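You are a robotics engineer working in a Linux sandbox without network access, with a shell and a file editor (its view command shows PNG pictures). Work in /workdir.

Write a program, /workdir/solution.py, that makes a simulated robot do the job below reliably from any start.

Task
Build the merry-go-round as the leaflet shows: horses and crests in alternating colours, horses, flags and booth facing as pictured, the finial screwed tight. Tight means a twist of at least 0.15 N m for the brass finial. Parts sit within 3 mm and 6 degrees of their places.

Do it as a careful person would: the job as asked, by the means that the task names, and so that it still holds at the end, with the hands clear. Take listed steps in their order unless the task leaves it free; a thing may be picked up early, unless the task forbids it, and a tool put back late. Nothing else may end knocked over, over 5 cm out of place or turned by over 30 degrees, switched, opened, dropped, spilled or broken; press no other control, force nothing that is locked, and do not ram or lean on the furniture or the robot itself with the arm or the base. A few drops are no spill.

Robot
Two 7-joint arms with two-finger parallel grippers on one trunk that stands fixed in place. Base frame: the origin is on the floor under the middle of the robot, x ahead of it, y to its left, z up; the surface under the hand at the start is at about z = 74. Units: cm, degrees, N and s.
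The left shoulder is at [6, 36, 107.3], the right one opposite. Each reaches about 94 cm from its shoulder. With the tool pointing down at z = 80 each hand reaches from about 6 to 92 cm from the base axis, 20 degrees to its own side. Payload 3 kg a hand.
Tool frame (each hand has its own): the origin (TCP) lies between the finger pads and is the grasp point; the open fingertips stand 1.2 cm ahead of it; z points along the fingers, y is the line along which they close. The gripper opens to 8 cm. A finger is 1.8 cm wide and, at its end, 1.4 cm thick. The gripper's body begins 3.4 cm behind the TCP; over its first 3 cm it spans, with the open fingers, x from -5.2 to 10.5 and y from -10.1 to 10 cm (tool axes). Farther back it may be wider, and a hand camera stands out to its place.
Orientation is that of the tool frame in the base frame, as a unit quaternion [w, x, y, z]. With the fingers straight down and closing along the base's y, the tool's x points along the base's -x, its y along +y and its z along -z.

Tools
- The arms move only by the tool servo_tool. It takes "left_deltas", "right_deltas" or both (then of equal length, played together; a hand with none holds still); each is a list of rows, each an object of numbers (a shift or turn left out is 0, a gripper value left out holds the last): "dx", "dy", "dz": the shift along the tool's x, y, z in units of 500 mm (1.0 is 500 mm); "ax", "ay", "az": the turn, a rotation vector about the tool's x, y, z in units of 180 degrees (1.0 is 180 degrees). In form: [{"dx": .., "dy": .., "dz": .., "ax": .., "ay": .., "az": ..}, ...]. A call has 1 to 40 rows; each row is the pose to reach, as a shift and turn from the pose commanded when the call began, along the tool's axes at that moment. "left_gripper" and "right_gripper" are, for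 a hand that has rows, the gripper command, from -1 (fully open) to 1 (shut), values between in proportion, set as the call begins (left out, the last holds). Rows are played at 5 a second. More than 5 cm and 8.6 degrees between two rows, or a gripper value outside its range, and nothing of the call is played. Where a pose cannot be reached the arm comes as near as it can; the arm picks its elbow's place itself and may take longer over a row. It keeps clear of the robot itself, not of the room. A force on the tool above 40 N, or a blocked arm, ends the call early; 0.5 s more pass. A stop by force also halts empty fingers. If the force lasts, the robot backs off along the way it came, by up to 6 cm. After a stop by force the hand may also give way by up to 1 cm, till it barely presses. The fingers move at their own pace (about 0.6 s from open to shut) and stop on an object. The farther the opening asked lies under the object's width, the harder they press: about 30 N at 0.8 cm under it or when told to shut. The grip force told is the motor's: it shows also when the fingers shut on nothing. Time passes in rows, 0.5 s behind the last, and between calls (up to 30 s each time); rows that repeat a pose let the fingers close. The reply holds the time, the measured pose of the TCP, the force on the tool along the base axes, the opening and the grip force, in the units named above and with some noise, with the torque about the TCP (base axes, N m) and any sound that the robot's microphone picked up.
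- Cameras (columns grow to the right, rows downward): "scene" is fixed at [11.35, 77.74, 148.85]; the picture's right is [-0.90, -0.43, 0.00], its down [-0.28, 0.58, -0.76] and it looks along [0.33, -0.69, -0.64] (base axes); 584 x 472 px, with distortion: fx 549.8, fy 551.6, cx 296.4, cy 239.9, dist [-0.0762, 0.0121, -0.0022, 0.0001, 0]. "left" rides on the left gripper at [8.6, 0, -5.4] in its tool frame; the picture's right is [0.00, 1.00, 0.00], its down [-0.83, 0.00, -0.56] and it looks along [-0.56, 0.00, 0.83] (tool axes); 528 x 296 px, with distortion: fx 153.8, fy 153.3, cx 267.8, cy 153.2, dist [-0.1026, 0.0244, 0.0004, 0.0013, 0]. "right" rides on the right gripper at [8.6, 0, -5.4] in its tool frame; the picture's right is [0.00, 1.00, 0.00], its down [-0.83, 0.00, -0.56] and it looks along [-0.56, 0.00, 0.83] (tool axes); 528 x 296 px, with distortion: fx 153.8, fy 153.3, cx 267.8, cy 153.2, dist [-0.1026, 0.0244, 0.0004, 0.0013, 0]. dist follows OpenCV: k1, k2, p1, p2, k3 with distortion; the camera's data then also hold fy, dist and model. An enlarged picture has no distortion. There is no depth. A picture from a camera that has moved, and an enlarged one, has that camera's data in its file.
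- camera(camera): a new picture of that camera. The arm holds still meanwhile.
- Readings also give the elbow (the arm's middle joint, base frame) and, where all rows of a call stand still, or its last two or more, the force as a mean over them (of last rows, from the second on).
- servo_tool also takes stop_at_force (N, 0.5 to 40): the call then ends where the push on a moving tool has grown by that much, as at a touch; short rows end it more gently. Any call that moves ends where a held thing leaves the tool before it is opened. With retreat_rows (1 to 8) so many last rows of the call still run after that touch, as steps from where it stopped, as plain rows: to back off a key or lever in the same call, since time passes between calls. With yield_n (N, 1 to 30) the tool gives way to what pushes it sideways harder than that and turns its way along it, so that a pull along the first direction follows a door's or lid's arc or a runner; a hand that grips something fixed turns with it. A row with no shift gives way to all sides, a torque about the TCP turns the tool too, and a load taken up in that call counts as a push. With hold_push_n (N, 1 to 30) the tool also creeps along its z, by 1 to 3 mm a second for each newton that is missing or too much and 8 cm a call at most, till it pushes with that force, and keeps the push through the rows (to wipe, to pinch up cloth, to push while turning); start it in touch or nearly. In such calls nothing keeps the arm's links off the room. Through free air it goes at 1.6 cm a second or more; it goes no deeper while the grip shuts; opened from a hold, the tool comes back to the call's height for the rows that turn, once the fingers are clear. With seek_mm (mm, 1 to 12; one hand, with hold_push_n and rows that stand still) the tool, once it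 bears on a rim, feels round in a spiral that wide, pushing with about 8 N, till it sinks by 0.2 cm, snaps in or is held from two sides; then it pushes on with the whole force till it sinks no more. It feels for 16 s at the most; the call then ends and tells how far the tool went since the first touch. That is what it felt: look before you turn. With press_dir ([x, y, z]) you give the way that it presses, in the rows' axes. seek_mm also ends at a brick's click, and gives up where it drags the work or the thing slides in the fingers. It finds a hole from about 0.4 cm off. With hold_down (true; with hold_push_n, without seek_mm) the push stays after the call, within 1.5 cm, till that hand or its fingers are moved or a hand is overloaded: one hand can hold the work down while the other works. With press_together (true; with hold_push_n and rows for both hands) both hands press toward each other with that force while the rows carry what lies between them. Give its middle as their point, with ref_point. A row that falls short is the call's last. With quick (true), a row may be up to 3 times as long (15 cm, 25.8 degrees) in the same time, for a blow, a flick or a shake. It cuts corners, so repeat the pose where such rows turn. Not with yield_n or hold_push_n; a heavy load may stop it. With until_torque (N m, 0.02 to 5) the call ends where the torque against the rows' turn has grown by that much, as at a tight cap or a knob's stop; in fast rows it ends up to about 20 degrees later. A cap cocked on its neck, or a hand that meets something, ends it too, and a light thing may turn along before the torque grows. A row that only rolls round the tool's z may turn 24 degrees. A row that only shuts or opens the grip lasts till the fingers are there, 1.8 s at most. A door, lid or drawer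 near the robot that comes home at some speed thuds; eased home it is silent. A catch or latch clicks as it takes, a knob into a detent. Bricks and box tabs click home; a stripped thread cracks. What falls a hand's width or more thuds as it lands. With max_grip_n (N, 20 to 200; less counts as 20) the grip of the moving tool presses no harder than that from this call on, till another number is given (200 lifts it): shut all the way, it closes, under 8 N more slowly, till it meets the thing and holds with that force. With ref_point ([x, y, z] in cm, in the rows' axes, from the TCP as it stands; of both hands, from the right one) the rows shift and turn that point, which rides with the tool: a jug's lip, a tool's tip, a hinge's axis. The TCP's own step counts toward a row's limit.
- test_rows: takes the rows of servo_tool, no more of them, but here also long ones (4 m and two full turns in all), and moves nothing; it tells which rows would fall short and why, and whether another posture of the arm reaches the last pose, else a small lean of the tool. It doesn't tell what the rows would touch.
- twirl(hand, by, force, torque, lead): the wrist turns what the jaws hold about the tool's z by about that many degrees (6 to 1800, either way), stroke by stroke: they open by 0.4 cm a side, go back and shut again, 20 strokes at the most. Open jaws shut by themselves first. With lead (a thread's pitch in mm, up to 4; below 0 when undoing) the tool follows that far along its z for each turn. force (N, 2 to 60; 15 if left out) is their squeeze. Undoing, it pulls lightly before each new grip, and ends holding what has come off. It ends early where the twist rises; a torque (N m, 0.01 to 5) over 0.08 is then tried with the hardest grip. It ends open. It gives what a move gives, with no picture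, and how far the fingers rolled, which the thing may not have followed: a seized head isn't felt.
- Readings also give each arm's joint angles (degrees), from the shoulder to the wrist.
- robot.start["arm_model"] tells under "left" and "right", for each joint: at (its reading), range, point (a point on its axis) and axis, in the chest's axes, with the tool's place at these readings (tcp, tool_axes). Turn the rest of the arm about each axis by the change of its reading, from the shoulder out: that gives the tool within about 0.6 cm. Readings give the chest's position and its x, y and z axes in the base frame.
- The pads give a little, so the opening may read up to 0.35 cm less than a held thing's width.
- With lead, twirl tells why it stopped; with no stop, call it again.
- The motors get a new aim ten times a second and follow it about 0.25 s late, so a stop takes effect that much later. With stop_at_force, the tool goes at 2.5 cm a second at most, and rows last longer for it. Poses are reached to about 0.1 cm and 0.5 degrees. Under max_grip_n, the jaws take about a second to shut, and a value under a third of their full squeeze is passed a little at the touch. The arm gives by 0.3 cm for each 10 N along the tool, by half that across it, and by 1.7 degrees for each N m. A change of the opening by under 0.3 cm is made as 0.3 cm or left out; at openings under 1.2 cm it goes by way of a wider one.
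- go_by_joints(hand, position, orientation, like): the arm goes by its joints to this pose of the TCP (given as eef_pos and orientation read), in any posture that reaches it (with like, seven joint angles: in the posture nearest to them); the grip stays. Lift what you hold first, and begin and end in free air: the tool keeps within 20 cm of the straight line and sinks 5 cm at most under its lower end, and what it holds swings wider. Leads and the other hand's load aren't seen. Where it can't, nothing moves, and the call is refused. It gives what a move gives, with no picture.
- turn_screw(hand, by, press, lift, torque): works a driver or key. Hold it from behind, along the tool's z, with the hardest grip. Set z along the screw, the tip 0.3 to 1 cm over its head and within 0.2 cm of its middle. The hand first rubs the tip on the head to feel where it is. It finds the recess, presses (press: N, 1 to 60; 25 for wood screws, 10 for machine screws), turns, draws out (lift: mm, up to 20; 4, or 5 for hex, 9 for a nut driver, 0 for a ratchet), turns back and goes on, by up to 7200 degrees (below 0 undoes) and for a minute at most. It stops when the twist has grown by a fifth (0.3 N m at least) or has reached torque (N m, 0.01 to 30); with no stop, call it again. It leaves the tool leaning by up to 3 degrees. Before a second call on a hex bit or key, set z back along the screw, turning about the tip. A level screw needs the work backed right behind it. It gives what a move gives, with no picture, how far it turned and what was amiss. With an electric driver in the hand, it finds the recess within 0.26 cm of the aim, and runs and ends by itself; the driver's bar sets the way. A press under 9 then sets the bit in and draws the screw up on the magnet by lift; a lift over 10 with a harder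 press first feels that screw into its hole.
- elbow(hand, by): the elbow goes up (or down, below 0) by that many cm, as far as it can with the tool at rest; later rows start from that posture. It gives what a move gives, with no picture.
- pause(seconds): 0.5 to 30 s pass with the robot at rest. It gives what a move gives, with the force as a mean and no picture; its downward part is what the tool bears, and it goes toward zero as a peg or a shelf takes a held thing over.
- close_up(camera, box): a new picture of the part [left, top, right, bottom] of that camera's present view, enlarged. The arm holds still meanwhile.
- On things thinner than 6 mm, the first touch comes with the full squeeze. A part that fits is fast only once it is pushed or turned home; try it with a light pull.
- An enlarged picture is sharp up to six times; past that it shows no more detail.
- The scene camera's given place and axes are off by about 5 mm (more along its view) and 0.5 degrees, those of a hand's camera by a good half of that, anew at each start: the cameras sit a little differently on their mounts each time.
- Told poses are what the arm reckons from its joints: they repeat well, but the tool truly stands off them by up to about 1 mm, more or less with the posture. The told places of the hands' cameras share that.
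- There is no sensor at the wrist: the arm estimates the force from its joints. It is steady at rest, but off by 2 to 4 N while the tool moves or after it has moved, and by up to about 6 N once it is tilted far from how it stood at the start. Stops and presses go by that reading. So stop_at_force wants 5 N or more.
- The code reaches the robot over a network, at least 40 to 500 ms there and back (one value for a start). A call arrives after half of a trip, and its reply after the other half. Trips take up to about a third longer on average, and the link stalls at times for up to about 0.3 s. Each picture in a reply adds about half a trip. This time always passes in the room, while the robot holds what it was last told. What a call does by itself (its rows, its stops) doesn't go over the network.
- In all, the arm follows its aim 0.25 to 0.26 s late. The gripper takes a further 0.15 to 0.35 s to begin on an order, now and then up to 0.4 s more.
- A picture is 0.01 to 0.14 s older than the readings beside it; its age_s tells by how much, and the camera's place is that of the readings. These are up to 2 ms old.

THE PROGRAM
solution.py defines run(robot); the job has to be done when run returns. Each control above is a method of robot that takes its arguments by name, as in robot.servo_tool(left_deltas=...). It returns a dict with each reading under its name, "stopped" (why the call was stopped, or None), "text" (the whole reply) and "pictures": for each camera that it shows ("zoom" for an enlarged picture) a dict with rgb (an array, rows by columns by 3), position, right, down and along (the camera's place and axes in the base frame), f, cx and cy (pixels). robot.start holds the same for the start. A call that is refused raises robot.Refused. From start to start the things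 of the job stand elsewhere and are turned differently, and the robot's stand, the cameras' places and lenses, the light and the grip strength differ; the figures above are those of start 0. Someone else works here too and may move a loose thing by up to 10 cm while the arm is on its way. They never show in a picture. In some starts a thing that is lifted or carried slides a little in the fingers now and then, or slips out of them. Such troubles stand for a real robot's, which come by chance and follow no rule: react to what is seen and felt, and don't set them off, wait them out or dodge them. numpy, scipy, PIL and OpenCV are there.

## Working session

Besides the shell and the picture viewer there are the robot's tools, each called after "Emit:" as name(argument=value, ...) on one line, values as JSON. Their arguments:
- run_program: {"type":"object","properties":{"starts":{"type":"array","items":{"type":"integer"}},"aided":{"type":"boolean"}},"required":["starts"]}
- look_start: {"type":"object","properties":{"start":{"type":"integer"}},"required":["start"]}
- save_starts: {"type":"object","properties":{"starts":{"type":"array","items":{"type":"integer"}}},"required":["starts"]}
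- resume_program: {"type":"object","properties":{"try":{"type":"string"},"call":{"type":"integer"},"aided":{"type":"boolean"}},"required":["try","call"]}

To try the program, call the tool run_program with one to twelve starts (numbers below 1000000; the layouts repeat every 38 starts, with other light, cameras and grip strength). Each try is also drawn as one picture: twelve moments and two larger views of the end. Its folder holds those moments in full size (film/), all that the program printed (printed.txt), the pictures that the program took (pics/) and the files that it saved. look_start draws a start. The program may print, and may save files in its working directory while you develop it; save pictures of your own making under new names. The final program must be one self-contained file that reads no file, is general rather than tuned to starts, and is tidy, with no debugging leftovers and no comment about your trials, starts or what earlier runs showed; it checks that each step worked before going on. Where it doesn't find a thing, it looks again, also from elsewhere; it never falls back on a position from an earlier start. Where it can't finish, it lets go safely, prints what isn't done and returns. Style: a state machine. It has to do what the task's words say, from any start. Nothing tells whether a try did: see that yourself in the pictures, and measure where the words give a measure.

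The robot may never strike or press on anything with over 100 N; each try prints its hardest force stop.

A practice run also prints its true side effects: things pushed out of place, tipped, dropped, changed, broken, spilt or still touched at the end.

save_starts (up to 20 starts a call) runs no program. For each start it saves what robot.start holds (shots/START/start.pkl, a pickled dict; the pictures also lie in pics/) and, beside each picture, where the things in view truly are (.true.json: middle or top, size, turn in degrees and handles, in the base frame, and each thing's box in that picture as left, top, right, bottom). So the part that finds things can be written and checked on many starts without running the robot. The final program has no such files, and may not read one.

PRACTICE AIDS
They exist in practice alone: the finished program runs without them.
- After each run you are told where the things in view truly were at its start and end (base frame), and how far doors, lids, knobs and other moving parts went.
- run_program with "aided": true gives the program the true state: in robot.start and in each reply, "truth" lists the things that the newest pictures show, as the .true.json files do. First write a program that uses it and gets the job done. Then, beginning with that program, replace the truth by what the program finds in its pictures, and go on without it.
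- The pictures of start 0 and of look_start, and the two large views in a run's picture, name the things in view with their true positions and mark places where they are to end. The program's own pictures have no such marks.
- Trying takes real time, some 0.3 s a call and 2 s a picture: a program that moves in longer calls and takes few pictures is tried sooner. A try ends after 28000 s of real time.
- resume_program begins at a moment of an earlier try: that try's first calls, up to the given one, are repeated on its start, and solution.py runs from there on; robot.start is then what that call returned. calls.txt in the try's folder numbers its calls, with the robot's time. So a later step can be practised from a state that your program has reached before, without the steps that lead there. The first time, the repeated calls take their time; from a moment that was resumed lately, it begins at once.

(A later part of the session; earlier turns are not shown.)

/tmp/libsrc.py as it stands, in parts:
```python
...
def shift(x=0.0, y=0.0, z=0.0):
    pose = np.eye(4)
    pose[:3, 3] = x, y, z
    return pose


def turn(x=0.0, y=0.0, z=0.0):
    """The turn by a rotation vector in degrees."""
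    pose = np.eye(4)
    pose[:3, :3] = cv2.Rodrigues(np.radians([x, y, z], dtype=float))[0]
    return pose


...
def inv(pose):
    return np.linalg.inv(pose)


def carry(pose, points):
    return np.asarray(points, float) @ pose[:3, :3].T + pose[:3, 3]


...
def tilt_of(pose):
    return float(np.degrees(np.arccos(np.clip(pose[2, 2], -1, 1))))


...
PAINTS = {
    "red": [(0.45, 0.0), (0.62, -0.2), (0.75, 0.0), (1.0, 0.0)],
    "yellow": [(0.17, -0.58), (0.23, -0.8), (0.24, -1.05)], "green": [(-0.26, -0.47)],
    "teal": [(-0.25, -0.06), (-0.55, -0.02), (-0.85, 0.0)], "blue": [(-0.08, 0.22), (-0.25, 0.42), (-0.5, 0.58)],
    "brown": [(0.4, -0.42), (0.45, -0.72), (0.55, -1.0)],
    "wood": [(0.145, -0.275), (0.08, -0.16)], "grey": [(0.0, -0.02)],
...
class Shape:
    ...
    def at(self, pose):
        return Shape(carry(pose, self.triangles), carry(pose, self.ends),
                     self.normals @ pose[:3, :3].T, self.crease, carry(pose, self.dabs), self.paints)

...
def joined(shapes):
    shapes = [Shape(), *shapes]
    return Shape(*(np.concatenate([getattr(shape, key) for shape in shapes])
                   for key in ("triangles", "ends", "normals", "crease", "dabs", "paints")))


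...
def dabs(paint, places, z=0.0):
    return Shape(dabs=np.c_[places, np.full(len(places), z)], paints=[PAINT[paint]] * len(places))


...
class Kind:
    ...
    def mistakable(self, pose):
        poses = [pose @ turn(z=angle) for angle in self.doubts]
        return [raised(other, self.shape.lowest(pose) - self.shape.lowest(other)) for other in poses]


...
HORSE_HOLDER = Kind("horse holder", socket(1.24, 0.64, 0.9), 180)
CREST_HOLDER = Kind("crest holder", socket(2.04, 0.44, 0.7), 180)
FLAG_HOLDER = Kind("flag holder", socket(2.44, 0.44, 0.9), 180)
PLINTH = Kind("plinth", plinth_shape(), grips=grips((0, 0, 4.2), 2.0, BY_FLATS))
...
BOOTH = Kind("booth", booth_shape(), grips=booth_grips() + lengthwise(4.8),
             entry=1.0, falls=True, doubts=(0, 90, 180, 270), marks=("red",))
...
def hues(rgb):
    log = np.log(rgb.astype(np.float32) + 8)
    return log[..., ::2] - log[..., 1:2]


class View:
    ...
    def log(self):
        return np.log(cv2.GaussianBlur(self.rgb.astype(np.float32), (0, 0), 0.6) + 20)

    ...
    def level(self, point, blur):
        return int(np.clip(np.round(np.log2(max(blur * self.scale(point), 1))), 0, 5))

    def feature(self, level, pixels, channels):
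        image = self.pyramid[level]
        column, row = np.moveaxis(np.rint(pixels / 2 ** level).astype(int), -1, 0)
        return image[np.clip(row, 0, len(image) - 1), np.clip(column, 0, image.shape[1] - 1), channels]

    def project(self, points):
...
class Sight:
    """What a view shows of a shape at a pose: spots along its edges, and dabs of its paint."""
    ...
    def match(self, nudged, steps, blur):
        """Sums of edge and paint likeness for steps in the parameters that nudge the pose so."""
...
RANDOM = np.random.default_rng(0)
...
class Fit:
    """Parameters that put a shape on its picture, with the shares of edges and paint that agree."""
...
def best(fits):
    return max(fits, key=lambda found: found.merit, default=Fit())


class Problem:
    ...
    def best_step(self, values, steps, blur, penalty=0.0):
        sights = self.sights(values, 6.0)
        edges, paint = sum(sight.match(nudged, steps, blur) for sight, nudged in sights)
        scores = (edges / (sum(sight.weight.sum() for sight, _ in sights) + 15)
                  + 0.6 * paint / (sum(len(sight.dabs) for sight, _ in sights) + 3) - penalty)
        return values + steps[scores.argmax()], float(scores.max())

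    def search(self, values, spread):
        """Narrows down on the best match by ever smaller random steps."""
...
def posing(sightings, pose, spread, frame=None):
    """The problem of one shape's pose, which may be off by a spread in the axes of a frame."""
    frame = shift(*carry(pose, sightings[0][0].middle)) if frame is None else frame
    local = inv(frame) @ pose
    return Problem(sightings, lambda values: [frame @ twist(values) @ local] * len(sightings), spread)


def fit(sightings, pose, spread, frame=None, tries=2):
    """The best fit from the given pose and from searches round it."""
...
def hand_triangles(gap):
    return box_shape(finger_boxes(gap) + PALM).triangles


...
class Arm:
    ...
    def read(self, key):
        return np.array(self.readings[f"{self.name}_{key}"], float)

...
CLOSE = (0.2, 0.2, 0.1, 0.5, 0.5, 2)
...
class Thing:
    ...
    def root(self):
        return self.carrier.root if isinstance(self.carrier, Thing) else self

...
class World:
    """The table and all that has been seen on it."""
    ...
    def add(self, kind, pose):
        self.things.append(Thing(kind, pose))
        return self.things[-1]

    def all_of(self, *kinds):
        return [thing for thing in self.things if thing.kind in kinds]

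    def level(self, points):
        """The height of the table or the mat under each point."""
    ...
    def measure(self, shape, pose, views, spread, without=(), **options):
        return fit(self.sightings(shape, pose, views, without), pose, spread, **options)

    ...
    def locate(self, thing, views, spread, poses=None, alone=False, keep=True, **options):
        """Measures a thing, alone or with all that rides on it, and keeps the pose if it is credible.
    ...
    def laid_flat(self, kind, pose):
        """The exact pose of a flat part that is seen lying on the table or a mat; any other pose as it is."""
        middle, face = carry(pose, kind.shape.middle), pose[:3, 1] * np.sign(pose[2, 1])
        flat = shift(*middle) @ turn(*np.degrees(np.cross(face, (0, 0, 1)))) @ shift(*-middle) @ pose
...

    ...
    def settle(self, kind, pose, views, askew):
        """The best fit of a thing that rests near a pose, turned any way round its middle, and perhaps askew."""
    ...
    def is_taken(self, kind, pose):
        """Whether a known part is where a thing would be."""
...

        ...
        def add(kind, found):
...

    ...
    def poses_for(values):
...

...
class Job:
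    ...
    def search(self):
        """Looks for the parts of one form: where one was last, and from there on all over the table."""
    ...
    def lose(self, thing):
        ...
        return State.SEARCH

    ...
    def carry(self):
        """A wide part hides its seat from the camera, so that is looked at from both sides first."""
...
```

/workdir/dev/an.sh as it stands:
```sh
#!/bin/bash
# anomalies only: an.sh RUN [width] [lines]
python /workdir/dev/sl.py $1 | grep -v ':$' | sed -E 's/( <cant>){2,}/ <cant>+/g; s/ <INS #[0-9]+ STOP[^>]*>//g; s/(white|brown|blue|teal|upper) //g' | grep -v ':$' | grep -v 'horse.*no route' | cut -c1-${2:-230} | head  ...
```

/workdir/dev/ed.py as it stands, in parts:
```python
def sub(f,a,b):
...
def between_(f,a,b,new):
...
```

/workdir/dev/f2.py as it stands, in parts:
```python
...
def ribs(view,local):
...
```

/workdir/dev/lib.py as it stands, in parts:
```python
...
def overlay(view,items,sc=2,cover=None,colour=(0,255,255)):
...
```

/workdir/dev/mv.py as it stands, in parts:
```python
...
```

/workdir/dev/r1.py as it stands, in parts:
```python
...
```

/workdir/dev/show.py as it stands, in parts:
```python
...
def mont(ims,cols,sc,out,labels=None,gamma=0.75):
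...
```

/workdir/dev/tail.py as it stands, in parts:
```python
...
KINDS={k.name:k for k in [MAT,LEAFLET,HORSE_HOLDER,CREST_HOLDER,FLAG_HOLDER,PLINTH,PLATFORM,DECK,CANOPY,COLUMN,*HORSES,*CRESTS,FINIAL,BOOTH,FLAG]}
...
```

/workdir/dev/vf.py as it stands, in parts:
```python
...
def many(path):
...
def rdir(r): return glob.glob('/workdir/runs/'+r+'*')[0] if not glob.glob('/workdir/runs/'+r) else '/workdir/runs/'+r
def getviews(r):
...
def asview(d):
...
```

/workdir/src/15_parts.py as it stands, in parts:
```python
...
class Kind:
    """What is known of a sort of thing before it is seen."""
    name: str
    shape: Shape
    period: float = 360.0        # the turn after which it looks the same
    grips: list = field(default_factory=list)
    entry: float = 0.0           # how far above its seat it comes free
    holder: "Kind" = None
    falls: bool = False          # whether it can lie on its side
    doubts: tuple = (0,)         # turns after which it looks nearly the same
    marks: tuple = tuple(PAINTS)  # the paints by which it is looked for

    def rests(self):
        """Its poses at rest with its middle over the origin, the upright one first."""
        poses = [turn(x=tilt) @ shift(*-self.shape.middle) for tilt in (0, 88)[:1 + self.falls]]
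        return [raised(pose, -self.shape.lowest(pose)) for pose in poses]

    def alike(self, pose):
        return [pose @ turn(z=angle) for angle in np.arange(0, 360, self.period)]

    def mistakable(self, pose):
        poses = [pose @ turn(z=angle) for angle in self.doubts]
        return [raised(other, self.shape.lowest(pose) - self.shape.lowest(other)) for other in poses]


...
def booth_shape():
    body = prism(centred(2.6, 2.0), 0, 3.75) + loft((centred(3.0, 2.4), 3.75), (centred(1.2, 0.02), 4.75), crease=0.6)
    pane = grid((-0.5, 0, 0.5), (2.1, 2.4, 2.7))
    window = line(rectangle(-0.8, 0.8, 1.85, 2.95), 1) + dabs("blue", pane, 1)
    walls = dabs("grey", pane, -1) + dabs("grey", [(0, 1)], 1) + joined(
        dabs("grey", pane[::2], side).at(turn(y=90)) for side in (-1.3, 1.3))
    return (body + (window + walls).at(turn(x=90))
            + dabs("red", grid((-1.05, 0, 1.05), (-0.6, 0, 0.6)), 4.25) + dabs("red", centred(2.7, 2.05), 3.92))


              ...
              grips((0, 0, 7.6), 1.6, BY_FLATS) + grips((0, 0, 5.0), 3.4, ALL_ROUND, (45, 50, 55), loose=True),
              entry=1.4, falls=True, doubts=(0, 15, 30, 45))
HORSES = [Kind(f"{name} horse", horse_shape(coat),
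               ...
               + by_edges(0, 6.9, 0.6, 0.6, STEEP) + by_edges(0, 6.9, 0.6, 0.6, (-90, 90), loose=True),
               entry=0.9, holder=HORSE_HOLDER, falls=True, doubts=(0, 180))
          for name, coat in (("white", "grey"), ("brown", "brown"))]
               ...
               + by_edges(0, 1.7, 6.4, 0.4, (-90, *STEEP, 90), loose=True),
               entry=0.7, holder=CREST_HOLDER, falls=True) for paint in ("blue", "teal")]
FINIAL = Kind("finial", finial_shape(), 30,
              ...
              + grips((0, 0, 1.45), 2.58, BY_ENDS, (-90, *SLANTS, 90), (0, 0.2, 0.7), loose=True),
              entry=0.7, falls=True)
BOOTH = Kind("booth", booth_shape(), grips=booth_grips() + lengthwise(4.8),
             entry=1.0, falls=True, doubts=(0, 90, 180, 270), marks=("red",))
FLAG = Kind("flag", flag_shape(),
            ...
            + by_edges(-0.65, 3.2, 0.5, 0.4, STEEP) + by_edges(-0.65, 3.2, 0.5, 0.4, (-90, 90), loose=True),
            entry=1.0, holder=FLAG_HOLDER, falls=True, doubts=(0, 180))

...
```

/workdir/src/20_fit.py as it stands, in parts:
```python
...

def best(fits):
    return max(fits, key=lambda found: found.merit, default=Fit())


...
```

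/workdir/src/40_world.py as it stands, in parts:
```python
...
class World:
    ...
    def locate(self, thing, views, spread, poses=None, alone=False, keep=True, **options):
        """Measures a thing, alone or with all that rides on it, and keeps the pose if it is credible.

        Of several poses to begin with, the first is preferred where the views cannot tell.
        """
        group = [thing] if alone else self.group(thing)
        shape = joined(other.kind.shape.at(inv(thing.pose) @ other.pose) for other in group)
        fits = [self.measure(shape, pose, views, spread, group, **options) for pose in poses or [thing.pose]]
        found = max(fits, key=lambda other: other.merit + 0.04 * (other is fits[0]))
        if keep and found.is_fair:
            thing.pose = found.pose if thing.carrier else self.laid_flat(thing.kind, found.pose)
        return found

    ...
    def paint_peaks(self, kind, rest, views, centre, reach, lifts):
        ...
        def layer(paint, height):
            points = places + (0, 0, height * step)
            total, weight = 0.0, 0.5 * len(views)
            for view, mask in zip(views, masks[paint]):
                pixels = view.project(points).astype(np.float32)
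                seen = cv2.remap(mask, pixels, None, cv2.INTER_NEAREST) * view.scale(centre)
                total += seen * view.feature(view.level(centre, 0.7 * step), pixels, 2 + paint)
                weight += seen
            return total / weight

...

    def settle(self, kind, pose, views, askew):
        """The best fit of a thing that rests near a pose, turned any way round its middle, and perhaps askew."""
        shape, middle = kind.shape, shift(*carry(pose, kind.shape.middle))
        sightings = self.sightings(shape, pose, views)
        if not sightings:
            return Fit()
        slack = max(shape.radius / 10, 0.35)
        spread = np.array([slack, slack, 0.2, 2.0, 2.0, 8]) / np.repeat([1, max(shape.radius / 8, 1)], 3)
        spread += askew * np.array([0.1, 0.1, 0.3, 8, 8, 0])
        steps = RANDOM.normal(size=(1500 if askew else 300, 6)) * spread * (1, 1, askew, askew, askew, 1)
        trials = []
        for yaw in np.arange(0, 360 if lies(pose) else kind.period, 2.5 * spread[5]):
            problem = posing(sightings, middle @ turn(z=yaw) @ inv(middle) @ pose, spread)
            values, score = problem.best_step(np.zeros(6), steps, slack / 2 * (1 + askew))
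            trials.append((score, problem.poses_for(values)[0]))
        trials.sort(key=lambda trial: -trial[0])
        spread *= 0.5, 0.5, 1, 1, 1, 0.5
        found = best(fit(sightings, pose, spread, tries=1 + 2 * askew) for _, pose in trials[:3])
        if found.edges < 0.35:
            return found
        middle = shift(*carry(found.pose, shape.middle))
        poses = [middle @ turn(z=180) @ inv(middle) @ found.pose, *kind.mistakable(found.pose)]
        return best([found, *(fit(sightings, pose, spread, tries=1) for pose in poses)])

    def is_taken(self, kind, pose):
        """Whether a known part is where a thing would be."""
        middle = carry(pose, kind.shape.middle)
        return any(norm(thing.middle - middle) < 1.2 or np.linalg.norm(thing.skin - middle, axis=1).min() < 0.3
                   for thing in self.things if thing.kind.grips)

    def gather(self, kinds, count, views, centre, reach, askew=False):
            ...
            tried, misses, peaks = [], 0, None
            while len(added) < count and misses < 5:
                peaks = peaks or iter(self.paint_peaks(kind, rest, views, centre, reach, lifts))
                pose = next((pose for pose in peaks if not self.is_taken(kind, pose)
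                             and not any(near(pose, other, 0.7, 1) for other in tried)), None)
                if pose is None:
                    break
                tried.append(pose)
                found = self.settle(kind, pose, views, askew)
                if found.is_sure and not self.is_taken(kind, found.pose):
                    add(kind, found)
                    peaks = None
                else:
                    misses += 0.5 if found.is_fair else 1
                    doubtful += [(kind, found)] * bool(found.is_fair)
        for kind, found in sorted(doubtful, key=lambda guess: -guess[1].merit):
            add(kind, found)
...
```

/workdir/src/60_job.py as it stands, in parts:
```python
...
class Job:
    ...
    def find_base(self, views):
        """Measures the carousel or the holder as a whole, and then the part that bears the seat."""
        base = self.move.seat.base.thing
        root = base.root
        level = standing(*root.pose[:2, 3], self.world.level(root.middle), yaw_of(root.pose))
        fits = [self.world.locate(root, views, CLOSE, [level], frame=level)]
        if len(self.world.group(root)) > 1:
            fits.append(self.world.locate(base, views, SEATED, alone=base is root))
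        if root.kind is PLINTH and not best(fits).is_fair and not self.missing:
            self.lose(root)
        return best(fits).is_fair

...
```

```bash
cd /workdir/dev; cat > r3.py <<'E'
import glob,re
for d in sorted(glob.glob('/workdir/runs/0[23]*')):
    try: L=open(d+'/log.txt').read().split('\n')
    except: continue
    st='';gf=[];yaw=[];ribs=[];stops=0;seen=False
    for l in L:
        if re.match(r'[A-Z_]+ call',l):
            st=l.split()[0]
            if st=='SCREW': seen=True
            if st=='PLAN' and seen: break
        if st=='SCREW' and ' gf ' in l: gf.append(float(l.split(' gf ')[1].split()[0])); stops+='STOP' in l
        if seen and 'fit plinth' in l and ' d [' in l: yaw.append(float(l.split(' d [')[1].split(']')[0].split()[-1]))
        if 'ribs' in l: ribs.append(l.split()[1])
    if gf: print(d[-11:],'gf %.0f'%gf[-1],'stops',stops,'yaw',[round(y,1) for y in yaw if abs(y)>0.7],ribs)
E
python r3.py; cat > r4.py <<'E'
from vf import *
V=getviews('030_start34'); F=list(many(rdir('030_start34')+'/fits.pkl'))
for n,src in ((616,616),(625,625),(685,718),(688,718)):
    f=[f for f in F if src in f['views'] and f['kind']=='booth'][-1]; v=asview(V[n]); s=Sight(BOOTH.shape,f['pose'],v,carry(v.tool,hand_triangles(v.gap)))
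    px=np.rint(v.project(s.dabs)).astype(int); h=hues(v.rgb[px[:,1],px[:,0]])-v.cast; lk=v.feature(0,v.project(s.dabs),2+s.paints)
    print(n,v.cast,[(list(PAINTS)[p],int((s.paints==p).sum()),lk[s.paints==p].mean().round(2),h[s.paints==p].mean(0).round(2),v.rgb[px[:,1],px[:,0]][s.paints==p].mean(0).round()) for p in set(s.paints)])
E
python r4.py | sed 's/np.float32//g; s/array//g; s/, dtype=float32//g'
```

```text
/023_start1 gf 0 stops 13 yaw [-2.7, 1.9, -1.3, 1.4, -1.8, -0.8, 0.9, -0.9, 6.9] ['0.0', '0.0', '0.0', '0.0', '0.0', '0.0', '0.0', '0.8', '1.0', '2.0', '1.8', '2.0', '0.0']
/024_start1 gf 28 stops 0 yaw [-2.4, -0.8, 1.1, -1.2, 1.6] ['0.0', '0.0', '0.0', '3.2', '4.0']
/025_start0 gf 30 stops 1 yaw [-3.7, 2.9] ['0.0', '0.0', '0.0', '3.8']
/025_start3 gf 44 stops 2 yaw [-3.0, -0.7, 3.4] ['0.0', '0.0', '0.0']
/025_start7 gf 36 stops 2 yaw [-4.2, 2.5, 3.0] ['0.0', '0.0']
027_start78 gf 24 stops 0 yaw [-3.3] ['0.0', '0.0', '0.0', '3.8', '3.8']
027_start81 gf 29 stops 0 yaw [-2.4, -1.1, 1.5] ['0.0', '0.0', '0.0', '4.2', '4.0']
027_start84 gf 20 stops 1 yaw [-3.3, -0.8, 0.7, -0.8] ['0.0', '0.0', '3.8']
027_start85 gf 36 stops 2 yaw [-4.1, 4.5, 1.6] ['0.0', '0.0', '0.0']
027_start86 gf 26 stops 2 yaw [-3.1, 1.4, -2.0, 4.6] ['0.0', '0.0', '0.0', '4.5']
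027_start90 gf 24 stops 0 yaw [-2.7, -1.1, 1.7] ['0.0', '0.0', '0.0', '4.5', '4.8']
027_start92 gf 34 stops 0 yaw [-3.4] ['0.0', '0.0', '0.0', '3.2', '3.8']
027_start96 gf 25 stops 1 yaw [-2.6, 2.8] ['0.0', '0.0', '4.0']
030_start26 gf 41 stops 2 yaw [-3.5, 0.8, -0.8, -1.0, 0.9] ['0.0', '0.0', '4.0', '4.2']
030_start27 gf 24 stops 1 yaw [-2.7, -0.7, 1.0] ['0.0', '0.0', '4.2', '4.0']
030_start28 gf 23 stops 1 yaw [-3.2, 2.0] ['0.0', '0.0', '0.0', '0.2', '3.0', '4.2']
030_start29 gf 22 stops 0 yaw [-2.3] ['0.0', '0.2', '4.5', '3.8']
030_start30 gf 36 stops 0 yaw [-2.9, 1.2] ['0.0', '0.2', '3.5', '3.8']
030_start31 gf 44 stops 2 yaw [-3.6, -1.1] ['0.0', '0.0', '0.0', '4.0', '4.0']
030_start32 gf 34 stops 1 yaw [-3.7, 1.6] ['0.2', '0.0', '0.0', '4.2', '4.8']
030_start33 gf 20 stops 0 yaw [-3.2, 1.7] ['0.0', '0.0', '0.0', '4.2', '4.2']
030_start34 gf 39 stops 1 yaw [-3.3, -8.2, -7.4] ['0.0', '4.5', '4.0']
616 [-0.02  0.06] [('red', 5, (0.2), ([ 0.26, -0.26]), ([79., 67., 59.])), ('blue', 9, (0.69), ([-0.08,  0.13]), ([25., 29., 36.])), ('grey', 1, (0.27), ([ 0.07, -0.15]), ([83., 79., 72.]))]
625 [-0.02  0.06] [('red', 11, (0.95), ([ 0.62, -0.05]), ([154.,  83.,  84.])), ('blue', 9, (0.91), ([-0.12,  0.19]), ([26., 31., 42.])), ('grey', 1, (0.22), ([ 0.08, -0.16]), ([84., 79., 71.]))]
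685 [-0.02  0.06] [('red', 12, (0.91), ([ 0.81, -0.09]), ([134.,  58.,  55.])), ('blue', 9, (0.33), ([-0.05,  0.08]), ([35., 38., 46.])), ('grey', 6, (0.06), ([ 0.02, -0.28]), ([63., 63., 50.]))]
688 [-0.02  0.06] [('red', 12, (0.9), ([ 0.87, -0.08]), ([132.,  54.,  51.])), ('blue', 9, (0.0), ([ 0.17, -0.04]), ([65., 55., 56.])), ('grey', 6, (0.24), ([ 0.07, -0.15]), ([93., 88., 80.]))]
```

```bash
cd /workdir; for s in 61 27 26; do dev/an.sh 030_start$s 560 14 | sed -E 's/ d\[[^]]*\]//g'; done
```

```text
== 030_start61
 FIND_PLINTH m0.80 m0.86 (platform [72.39 42.33 75.72] yaw 17 tilt 5) (deck [ 73.7 -30.26 75.4 ] yaw 22 tilt 5) (finial [ 59.39 -26.91 75.97] yaw -125 tilt 88)
  DROP horse [58.57 18.86 86.09] over 8.184302941399963 RECOVER SEARCH [SEA horse v154 e0.83 p0.61] [SEA horse v154 e0.15 p0.02 BAD] {horse 1/1} (horse [55.39 16.97 74.31] yaw -37 tilt 90) [SEA horse v160 e0.29 p0.86 BAD] {horse 1/1} (horse [55.09 17.11 75.48] yaw -40 tilt 73)
#226 horse l y-1>-120: SEARCH {horse 0/0} {horse 0/0} SEARCH {horse 0/0} {horse 0/0} SEARCH {horse 0/0} {horse 0/0}
  SKIP horse INSPECT
  File "solution.py", line 2320, in run
    try: state=getattr(job,state.name.lower())()
               ~~~~~~~~~~~~~~~~~~~~~~~~~~~~~~~^^
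  File "solution.py", line 2183, in inspect
    arm = self.move.arm
          ^^^^^^^^^^^^^
AttributeError: 'NoneType' object has no attribute 'arm'
== 030_start27
 FIND_PLINTH m0.81 m0.88 (booth [45.66 -9.2 75.05] yaw 94 tilt 87) (finial [ 58.06 -16.75 75.96] yaw -178 tilt 89)
  DROP platform [72.62 51.72 86.76] over 11.624757613070557 RECOVER SEARCH [SEA platform v107 e0.68 p0.93] {platform 0/0} {platform 0/0}
#107 platform l y-18>-0: <CAR #121 STOP stopped in ro> RECOVER SEARCH [SEA platform v138 e0.73 p0.93] {platform 0/0} {platform 0/0}
#201 horse l y-1>120: [APP horse v204 e0.84 p0.72]
#262 horse l y-4>-60: INSPECT
#291 column r y11>-0: [APP column v298 e0.87 p0.96]
#298 column l y-15>-0: [APP column v303 e0.86 p0.95] [ALI column v312 e0.82 p0.94]
#319 deck r y1>-0: [LIF deck v330 e0.71 p0.88] <CAR no route>
  DROP crest [64.29 -1.64 90.18] over 14.58466143221608 RECOVER SEARCH [SEA crest v414 e0.35 p0.18 BAD] {crest 1/1} (crest [62.28 -7.24 76.3 ] yaw -109 tilt 0) [SEA crest v420 e0.30 p0.78 BAD] {crest 1/1} (crest [61.93 -7.32 76.48] yaw 72 tilt 18) [SEA crest v426 e0.40 p0.74 BAD] {crest 0/1} {crest 1/1} (crest [62.39 -9.37 75.57] yaw -58 tilt 75) [SEA crest v448 e0.18 p0.63 BAD] {crest 1/1} (crest [62.03 -7.15 76.28] yaw 77 tilt 1) [SEA crest v470 e
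#564 crest r y83>90: <GRA #568 STOP stopped in ro>
#570 crest r y83>90: <CAR #581 STOP stopped in ro> RECOVER SEARCH [SEA crest v598 e0.17 p0.03 BAD] {crest 2/2} (crest [69.43 -7.94 74.9 ] yaw -29 tilt 90) (crest [62.5 -8.12 75.92] yaw -116 tilt 1) [SEA crest v604 e0.31 p1.00 BAD] [SEA crest v610 e0.38 p0.71 BAD] {crest 2/2} (crest [69.41 -7.82 75.43] yaw -27 tilt 108) (crest [70.81 -8.22 74.89] yaw 153 tilt 16) [SEA crest v622 e0.32 p0.83 BAD] {crest 1/1} (crest [62.69 -8.01 74.9 ] yaw -114 tilt 90
#747 crest l y83>90: <GRA #754 STOP stopped in ro>
#756 crest r REST y173>-7 l35>35: [GRA crest v765 e0.60 p0.78]
== 030_start26
 FIND_PLINTH m0.77 m0.89 <SUR no route> <SUR no route>
#205 horse l y-2>-61: INSPECT
#234 column r y-25>0: [APP column v241 e0.92 p0.95]
  DROP column [ 46.69 -27.17  91.81] over 12.292739270095652 RECOVER SEARCH <SEA no route> [SEA column v268 e0.86 p0.75] {column 0/0} {column 0/0}
#456 finial r y-2>0: [APP finial v461 e0.29 p0.87 BAD] SEARCH <SEA no route> {finial 0/0} {finial 0/0}
#477 finial r y-2>0: [APP finial v480 e0.29 p0.90 BAD] SEARCH <SEA no route> {finial 1/1} (finial [ 53.16 -28.02 75.91] yaw 81 tilt 89) {finial 0/0}
#503 finial r REST y-8>30 l45>35: [CHE finial v523 e0.85 p0.55]
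#526 finial r y-1>0: [REG plinth v551 e0.82 p0.94] r0.0/0.13 r0.0/0.07 <SCR #624 STOP stopped in ro> r4.0/0.04 <SCR #635 STOP stopped in ro> r4.2/-0.04
#643 booth r y-58>-3 l40>40: <APP no route>
  DROP booth [ 45.28 -20.29  86.62] over 10.268373643248665 RECOVER SEARCH <SEA no route> [SEA booth v681 e0.16 p0.30 BAD] {booth 0/1} {booth 1/1} (booth [52.4 -0.17 83.91] yaw 37 tilt 15) [SEA booth v690 e0.41 p0.75 BAD] <SEA no route> {booth 0/1} {booth 0/1} {booth 0/1} {booth 0/1} <SEA no route> {booth 1/1} (booth [ 51.03 -64.53 76.56] yaw -2 tilt 1) [SEA booth v744 e0.25 p0.43 BAD] {booth 1/1} (booth [ 50.1 -64.46 76.8 ] yaw -72 tilt 89) [SEA booth v750 e0.32 p0.32 BAD]
  SKIP booth
#1043 flag r y-0>-3 l40>40: [ALI plinth v1063 e0.73 p0.50]
#1071 flag r y-0>-0 l41>40: <APP no route> INSPECT <INS no route> <INS no route> <INS no route> <INS no route> <INS no route> [INS column v1098 e0.81 p0.92 BAD] [INS flag v1098 e0.89 p0.80] FINISH <FIN no route>
```

```bash
cd /workdir/dev; cat > r5.py <<'E'
import glob,re
n=0
for d in sorted(glob.glob('/workdir/runs/0[23]*')):
    try: L=open(d+'/log.txt').read().split('\n')
    except: continue
    st='';part='';out=[];lifts=0;prev=None;slides=0;forced=False
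    for l in L:
        if re.match(r'[A-Z_]+ call',l):
            st=l.split()[0]
            if st=='APPROACH': part=l.split(' at ')[0].split()[-3]; forced=False
            if st=='LIFT': lifts+=1
        if 'DROP' in l: forced=True
        m=re.match(r'  #(\d+) servo_tool . rows (\d+) t (\d+) pos \[(.*?)\].* gap (\S+) gf (\S+)',l)
        if m:
            if 'STOP' in l and st in('CARRY','LIFT','ALIGN','PUT_BACK') and not forced and ('left' in l.split('STOP')[1] or 'held' in l or 'slip' in l) and float(m[5])<0.3: out.append('%s %s row%s/%s from%s at%s'%(st[:3],part,re.search(r'row (\d+)',l.split('STOP')[1])[1],m[2],[round(float(x)) for x in prev.split()],[round(float(x)) for x in m[4].split()]))
            prev=m[4]
        if l.startswith('    fit') and ' s0.40 ' in l and 'BAD' not in l:
            dd=[float(x) for x in l.split(' d [')[1].split(']')[0].split()]
            if max(map(abs,dd[:3]))>0.25: slides+=1
    if lifts>8: print(d[-11:],'lifts',lifts,'slides',slides,out)
E
python r5.py; grep -m1 -A1 '#196 ' ../runs/030_start31/log.txt | cut -c130-520
```

```text
/025_start0 lifts 19 slides 0 []
025_start20 lifts 21 slides 1 []
/025_start3 lifts 23 slides 0 []
/025_start7 lifts 21 slides 0 []
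027_start76 lifts 15 slides 0 []
027_start78 lifts 30 slides 1 []
027_start79 lifts 9 slides 0 []
027_start81 lifts 30 slides 0 []
027_start84 lifts 22 slides 0 []
027_start85 lifts 20 slides 0 []
027_start86 lifts 26 slides 1 []
027_start90 lifts 24 slides 2 []
027_start92 lifts 27 slides 0 []
027_start96 lifts 22 slides 0 []
027_start97 lifts 11 slides 0 ['CAR platform row4/14 from[77, 41, 80] at[77, 41, 87]']
027_start98 lifts 12 slides 2 []
030_start26 lifts 23 slides 0 []
030_start27 lifts 21 slides 0 ['CAR platform row4/15 from[73, 52, 80] at[73, 52, 88]', 'CAR crest row8/13 from[75, -7, 80] at[72, -2, 91]']
030_start28 lifts 30 slides 2 ['CAR platform row4/14 from[58, 53, 80] at[58, 53, 87]']
030_start29 lifts 25 slides 1 []
030_start30 lifts 24 slides 1 ['CAR horse row5/17 from[63, 50, 85] at[63, 42, 88]']
030_start31 lifts 20 slides 2 ['CAR horse row12/14 from[45, 37, 85] at[59, 9, 87]']
030_start32 lifts 25 slides 2 ['CAR column row28/32 from[43, -38, 83] at[60, 28, 91]']
030_start33 lifts 20 slides 1 []
030_start34 lifts 22 slides 1 []
030_start36 lifts 24 slides 0 ['CAR column row8/19 from[66, -28, 86] at[67, -20, 94]', 'CAR canopy row8/13 from[67, 31, 81] at[67, 30, 99]']
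030_start63 lifts 18 slides 1 []
 stopped in row 12 (left hand): the held thing left the tool; the commanded pose is now the measured one left joints allow a turn about the tool's z of: [210.0, -180.0] stopped in row 12 (left hand): the held thing left the tool; the commanded pose is now the measured one
```

```bash
cd /workdir/dev; ls ../runs/030_start61/st | tail -8 | tr '\n' ' '; python r1.py 030_start61 246 2>&1 | sed 's/np.float64//g' | cut -c1-150 | head -24; python mv.py 61:166 61:163 27:426 27:604 27:622 27:765
```

```text
0246_PLAN.pkl 0246_SEARCH.pkl 0262_PLAN.pkl 0262_SEARCH.pkl 0278_PLAN.pkl 0278_SEARCH.pkl 0294_INSPECT.pkl 0294_PLAN.pkl brown horse [56.04 11.99 76.77] -150.2151673058148 plinth [57.01  7.31 76.91]
brown horse [55.16 17.07 75.39] yaw -40 tilt 74 near [('plinth', [2, -10, 2]), ('platform', [4, -10, 2]), ('canopy', [-4, 13, 1]), ('white horse', [-2
   y52 l-8  0.6 lr -0.62 [('platform', (-0.62)), ('brown horse', (0.28))]
   y53 l-13  0.6 lr -0.62 [('white horse', (0.54)), ('brown horse', (0.28))]
   y55 l-18  0.6 lr -0.62 [('brown horse', (0.28)), ('clutter', (0.59))]
   y56 l-22  0.6 lr -0.86 [('brown horse', (0.29)), ('clutter', (0.56))]
   y58 l-27  0.6 lr -1.59 [('brown horse', (0.3)), ('clutter', (0.55))]
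   y60 l-32  0.6 lr -2.13 [('brown horse', (0.28)), ('clutter', (0.53))]
   y62 l-37  0.6 lr -2.21 [('brown horse', (-0.0)), ('clutter', (-0.0))]
   y64 l-41  0.6 lr -2.21 [('brown horse', (-0.82)), ('clutter', (-0.82))]
   y-114 l46  0.6 lr -2.13 [('brown horse', (0.29)), ('clutter', (0.52))]
   y-116 l41  0.6 lr -2.21 [('brown horse', (0.28)), ('clutter', (0.52))]
   y-118 l37  0.6 lr -2.21 [('brown horse', (0.28)), ('clutter', (0.52))]
   y-120 l32  0.6 lr -2.13 [('brown horse', (0.28)), ('clutter', (0.53))]
   y-122 l27  0.6 lr -1.59 [('brown horse', (0.3)), ('clutter', (0.55))]
   y-124 l22  0.6 lr -0.86 [('brown horse', (0.29)), ('clutter', (0.56))]
   y-125 l18  0.6 lr -0.62 [('brown horse', (0.28)), ('clutter', (0.59))]
   y-127 l13  0.6 lr -0.62 [('white horse', (0.54)), ('brown horse', (0.28))]
   y-128 l8  0.6 lr -0.62 [('platform', (-0.62)), ('brown horse', (0.28))]
   y52 l-8  0.6 lr 0.03 [('platform', (0.03)), ('brown horse', (0.35))]
   y53 l-13  0.6 lr 0.03 [('platform', (0.03)), ('brown horse', (0.37))]
   y-122 l27  0.6 lr -0.96 [('white horse', (-0.96)), ('brown horse', (0.46))]
   y-124 l22  0.6 lr -0.29 [('white horse', (-0.29)), ('brown horse', (0.43))]
   y-125 l18  0.6 lr 0.02 [('white horse', (0.36)), ('brown horse', (0.4))]
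```

View /workdir/pics/a.png

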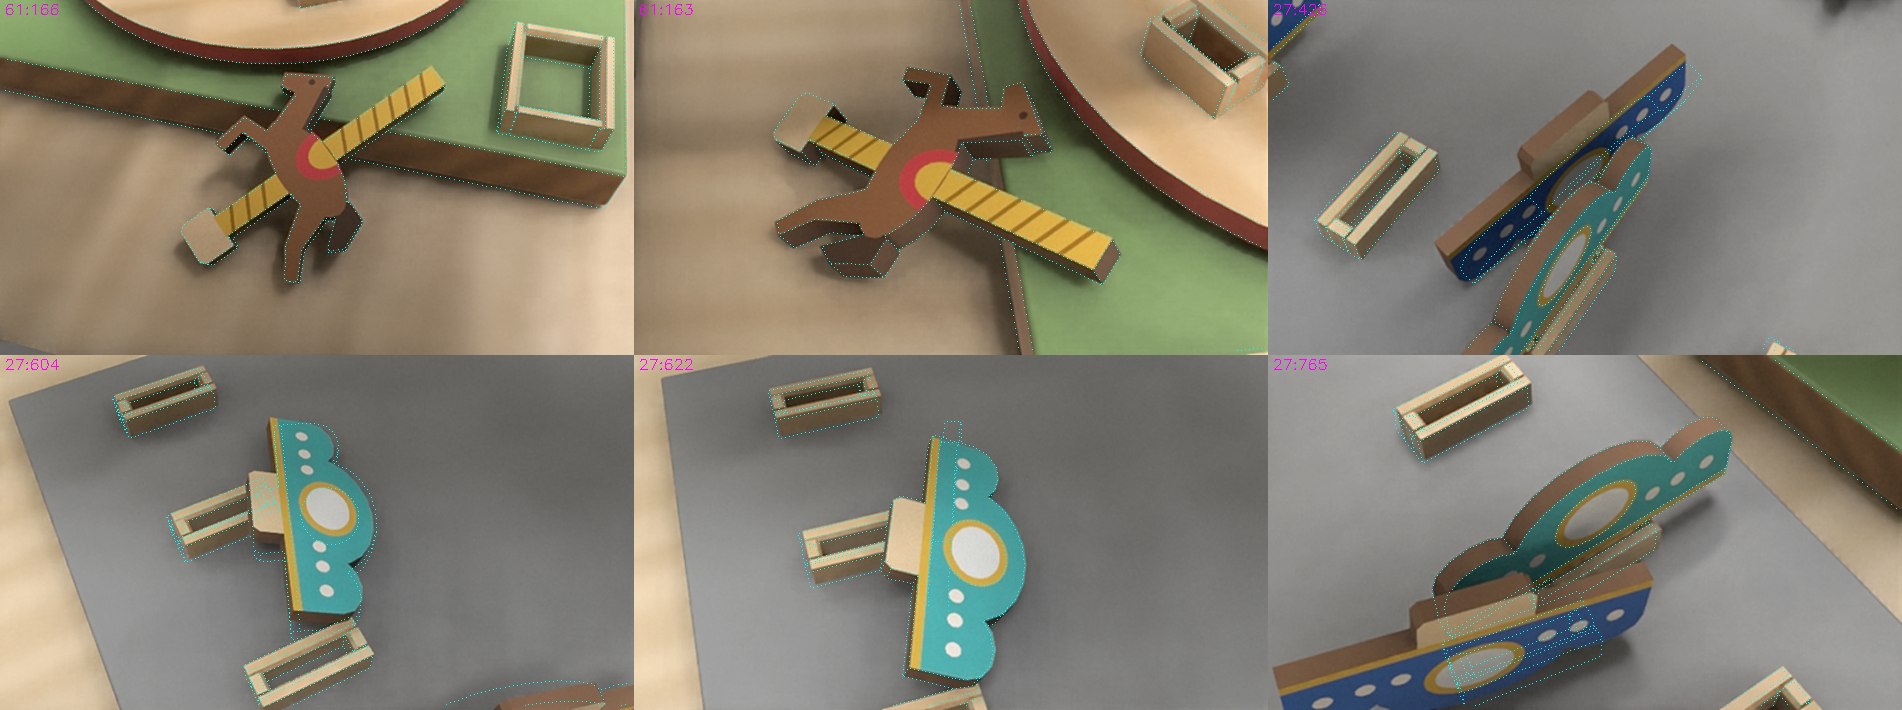

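```bash
cd /workdir; cp -r src dev/src_030; cd dev; cat ed.py; cat > e31.py <<'E'
from ed import *
# ---- parts
sub('15','''    falls: bool = False          # whether it can lie on its side
''','''    tilts: tuple = ()            # at which it can lie on its side
''')
sub('15','''for tilt in (0, 88)[:1 + self.falls]]''','''for tilt in (0, *self.tilts)]''')
sub('15','''entry=1.4, falls=True''','''entry=1.4, tilts=(90,)''')
sub('15','''holder=HORSE_HOLDER, falls=True''','''holder=HORSE_HOLDER, tilts=(90,)''')
sub('15','''holder=CREST_HOLDER, falls=True''','''holder=CREST_HOLDER, tilts=(90,)''')
sub('15','''entry=0.7, falls=True)''','''entry=0.7, tilts=(90, 130, 67))''')
sub('15','''entry=1.0, falls=True''','''entry=1.0, tilts=(88,)''')
sub('15','''holder=FLAG_HOLDER, falls=True''','''holder=FLAG_HOLDER, tilts=(90,)''')
sub('15','''    walls = dabs("grey", pane, -1) + dabs("grey", [(0, 1)], 1) + joined(
        dabs("grey", pane[::2], side).at(turn(y=90)) for side in (-1.3, 1.3))''','''    walls = dabs("wood", pane, -1) + joined(dabs("wood", pane[::2], side).at(turn(y=90)) for side in (-1.3, 1.3))''')
# ---- fit
sub('20','''def best(fits):
    return max(fits, key=lambda found: found.merit, default=Fit())
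''','''def best(fits, bias=0.0):
    """The fit that explains the most, with a bias for the first. Edges that one of them hides count as half seen."""
    fits = list(fits)
    most = max(found.support for found in fits) + 1e-9
    return max(fits, key=lambda found: found.merit + bias * (found is fits[0])
               - max(found.edges - 0.5, 0) * (1 - found.support / most))
''')
sub('40','''        fits = [self.measure(shape, pose, views, spread, group, **options) for pose in poses or [thing.pose]]
        found = max(fits, key=lambda other: other.merit + 0.04 * (other is fits[0]))
''','''        found = best((self.measure(shape, pose, views, spread, group, **options) for pose in poses or [thing.pose]), 0.04)
''')
between_('40','    def settle(self','    def is_taken','''    def settle(self, kind, poses, views, askew, without=()):
        """The best fit of a thing near any of some poses, turned any way round; askew, it needn't rest on the ground."""
        shape = kind.shape
        sightings = self.sightings(shape, poses[0], views, without)
        if not sightings:
            return Fit()
        slack = max(shape.radius / 10, 0.35)
        spread = np.array([slack, slack, 0.2, 2.0, 2.0, 8]) / np.repeat([1, max(shape.radius / 8, 1)], 3)
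        spread += askew * np.array([0.1, 0.1, 0.3, 8, 8, 0])
        steps = RANDOM.normal(size=(1500 if askew else 300, 6)) * spread * (1, 1, askew, askew, askew, 1)
        trials = []
        for pose in poses:
            for yaw in np.arange(0, 360 if tilt_of(pose) > 15 else kind.period, 2.5 * spread[5]):
                problem = posing(sightings, kind.spun(pose, yaw), spread)
                values, score = problem.best_step(np.zeros(6), steps, slack / 2 * (1 + askew))
                trials.append((score, problem.poses_for(values)[0]))
        trials.sort(key=lambda trial: -trial[0])
        spread *= 0.5, 0.5, 1, 1, 1, 0.5
        found = best(fit(sightings, pose, spread, tries=1 + 2 * askew) for _, pose in trials[:min(2 + len(poses), 12)])
        if found.edges < 0.35:
            return found
        poses = [kind.spun(found.pose, 180), *kind.mistakable(found.pose)]
        return best([found, *(fit(sightings, pose, spread, tries=1) for pose in poses)])

    def resettle(self, thing, views, least_edges):
        """Tells whether a part is seen near its place in some other pose, at rest or tumbled, and keeps that pose."""
        kind, middle = thing.kind, thing.middle
        rests = [shift(*middle[:2], self.level(middle)) @ rest for rest in kind.rests()]
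        for askew, poses in ((False, rests), (True, [shift(*middle) @ pose for pose in kind.tumbles()])):
            found = self.settle(kind, poses, views, askew, [thing])
            if found.is_fair and found.edges > least_edges and not self.is_taken(kind, found.pose, thing):
                thing.pose = self.laid_flat(kind, found.pose)
                return True
        return False

''')
sub('40','''    def is_taken(self, kind, pose):''','''    def is_taken(self, kind, pose, but=None):''')
sub('40','''for thing in self.things if thing.kind.grips)''','''for thing in self.things if thing.kind.grips and thing is not but)''')
sub('40','''found = self.settle(kind, pose, views, askew)''','''found = self.settle(kind, [pose], views, askew)''')
sub('15','''    def alike(self, pose):''','''    def tumbles(self):
        """Poses with its middle at the origin and any side up."""
        tilts = [(tilt, yaw) for tilt in range(0, 181, 30) for yaw in
                 np.linspace(0, self.period, 1 + round(self.period / 33 * np.sin(np.radians(tilt))), endpoint=False)]
        return [turn(x=tilt) @ turn(z=yaw) @ shift(*-self.shape.middle) for tilt, yaw in tilts]

    def spun(self, pose, angle):
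        """A pose turned about the plumb line through its middle."""
        middle = shift(*carry(pose, self.shape.middle))
        return middle @ turn(z=angle) @ inv(middle) @ pose

    def alike(self, pose):''')
sub('60','''        if root.kind is PLINTH and not best(fits).is_fair and not self.missing:
            self.lose(root)
        return best(fits).is_fair''','''        is_there = any(found.is_fair for found in fits)
        if root.kind is PLINTH and not is_there and not self.missing:
            self.lose(root)
        return is_there''')
E
python e31.py; cat > r6.py <<'E'
from st import *
ims=[]; labs=[]
for r,n,kn in [('030_start61',160,'horse'),('030_start27',420,'crest'),('030_start27',426,'crest'),('030_start27',604,'crest'),('030_start36',616,'finial'),('030_start63',563,'finial'),('030_start26',461,'finial'),('030_start31',219,'horse'),('030_start63',525,'finial')]:
    V=getviews(r); f=[f for f in many(rdir(r)+'/fits.pkl') if n in f['views'] and kn in f['kind']][0]
    W=World(74.0); th=None
    for k,p,me in f['world']:
        t=W.add(KINDS[k],p)
        if me: th=t
    W.table=W.all_of(PLINTH)[0].pose[2,3]; th.pose=f['before']; vs=[asview(V[k]) for k in f['views']]
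    t=time.time(); ok=W.resettle(th,vs,0.56); e=W.locate(th,vs,CLOSE,keep=False)
    print(r,n,len(vs),th.kind.name,len(th.kind.tumbles()),ok,'e %.2f'%e.edges,th.middle,'tilt %.0f'%tilt_of(th.pose),'%.0fs'%(time.time()-t))
    ims.append(overlay(vs[-1],[(th.kind.shape,th.pose)],1.1)[::-1,::-1]); labs.append('%s:%d'%(r[-2:],n))
mont(ims,3,1,'/workdir/pics/a.png',labs)
E
python r6.py
```

```text
def sub(f,a,b):
    f='/workdir/src/'+[x for x in __import__('os').listdir('/workdir/src') if x.startswith(str(f))][0]
    s=open(f).read(); assert s.count(a)==1,(s.count(a),a); open(f,'w').write(s.replace(a,b))
def between_(f,a,b,new):
    f='/workdir/src/'+[x for x in __import__('os').listdir('/workdir/src') if x.startswith(str(f))][0]
    s=open(f).read(); i=s.index(a); j=s.index(b,i+1); open(f,'w').write(s[:i]+new+s[j:])
030_start61 160 2 brown horse 46 True e 0.74 [55.13 17.1  75.42] tilt 74 12s
030_start27 420 2 blue crest 28 False e 0.30 [62.28 -7.24 76.3 ] tilt 0 7s
030_start27 426 2 blue crest 28 True e 0.94 [62.36 -7.28 76.26] tilt 173 8s
030_start27 604 2 teal crest 28 True e 0.82 [69.42 -7.81 75.43] tilt 108 8s
030_start36 616 2 finial 10 False e 0.24 [58.21 -8.46 75.65] tilt 0 5s
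030_start63 563 2 finial 10 True e 0.80 [ 41.32 -32.75  75.09] tilt 130 1s
030_start26 461 1 finial 10 True e 0.80 [ 53.1  -28.01  76.06] tilt 90 0s
030_start31 219 2 brown horse 46 True e 0.76 [59.02 10.29 75.78] tilt 67 11s
030_start63 525 2 finial 10 False e 0.36 [ 69.74 -47.46  75.26] tilt 88 4s
```

View /workdir/pics/a.png

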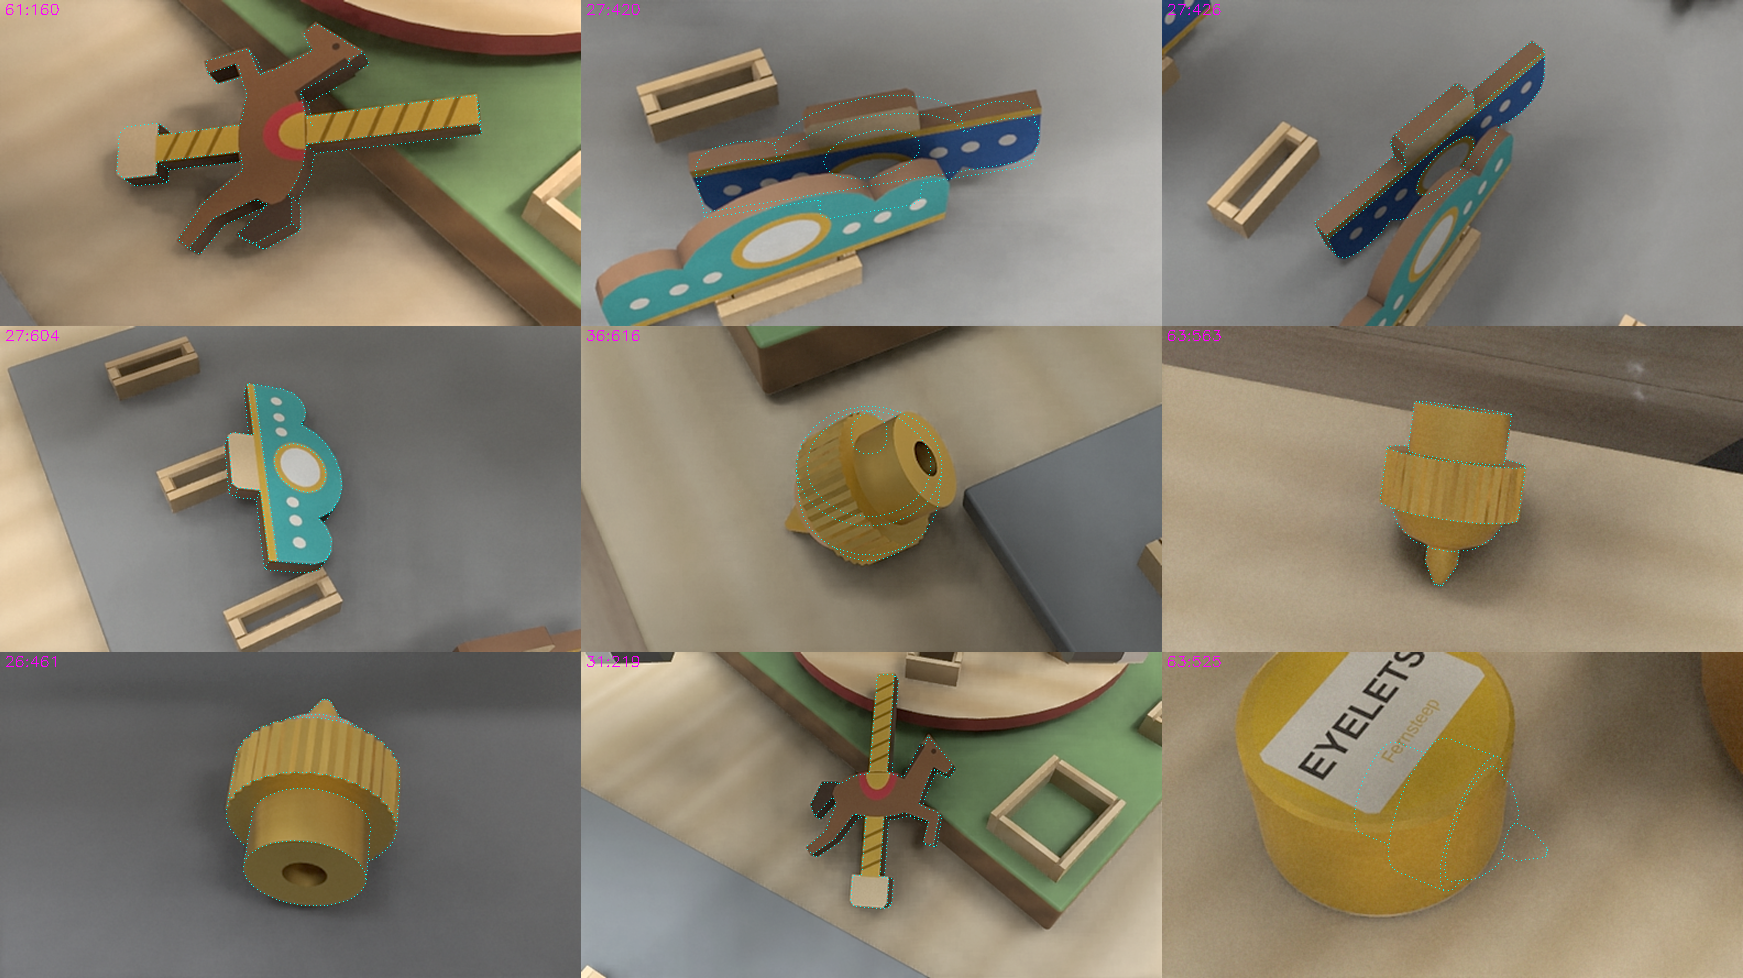

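```bash
cd /workdir/dev; cat > r7.py <<'E'
from st import *
ims=[]; labs=[]
for r,n,kn in [('030_start27',420,'crest'),('030_start36',616,'finial')]:
    V=getviews(r); f=[f for f in many(rdir(r)+'/fits.pkl') if n in f['views'] and kn in f['kind']][0]
    W=World(74.0); th=None
    for k,p,me in f['world']:
        t=W.add(KINDS[k],p)
        if me: th=t
    W.table=W.all_of(PLINTH)[0].pose[2,3]; th.pose=f['before']; vs=[asview(V[k]) for k in f['views']]; kind=th.kind; middle=th.middle
    rests = [shift(*middle[:2], W.level(middle)) @ rest for rest in kind.rests()]
    for askew, poses in ((False, rests), (True, [shift(*middle) @ pose for pose in kind.tumbles()])):
      for k in range(2):
        F=W.settle(kind,poses,vs,askew,[th]); print(n,askew,'e %.2f p %.2f'%(F.edges,F.paint),carry(F.pose,kind.shape.middle),'tilt %.0f'%tilt_of(F.pose),W.is_taken(kind,F.pose,th))
    for v in vs: ims.append(overlay(v,[(th.kind.shape,F.pose)],1.5)[::-1,::-1]); labs.append('%s:%d'%(r[-2:],v.n))
mont(ims,2,1,'/workdir/pics/a.png',labs)
E
python r7.py
```

```text
420 False e 0.32 p 0.79 [62.1  -7.23 76.29] tilt 1 False
420 False e 0.30 p 0.87 [61.9  -7.19 76.44] tilt 0 False
420 True e 0.91 p 0.95 [62.37 -7.27 76.23] tilt 173 False
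420 True e 0.53 p 0.74 [61.96 -7.02 77.03] tilt 156 False
616 False e 0.55 p 0.81 [57.94 -8.38 75.01] tilt 131 False
616 False e 0.56 p 0.81 [57.94 -8.37 75.  ] tilt 130 False
616 True e 0.30 p 0.86 [58.13 -8.59 75.31] tilt 44 False
616 True e 0.31 p 0.85 [58.1  -8.59 75.4 ] tilt 36 False
```

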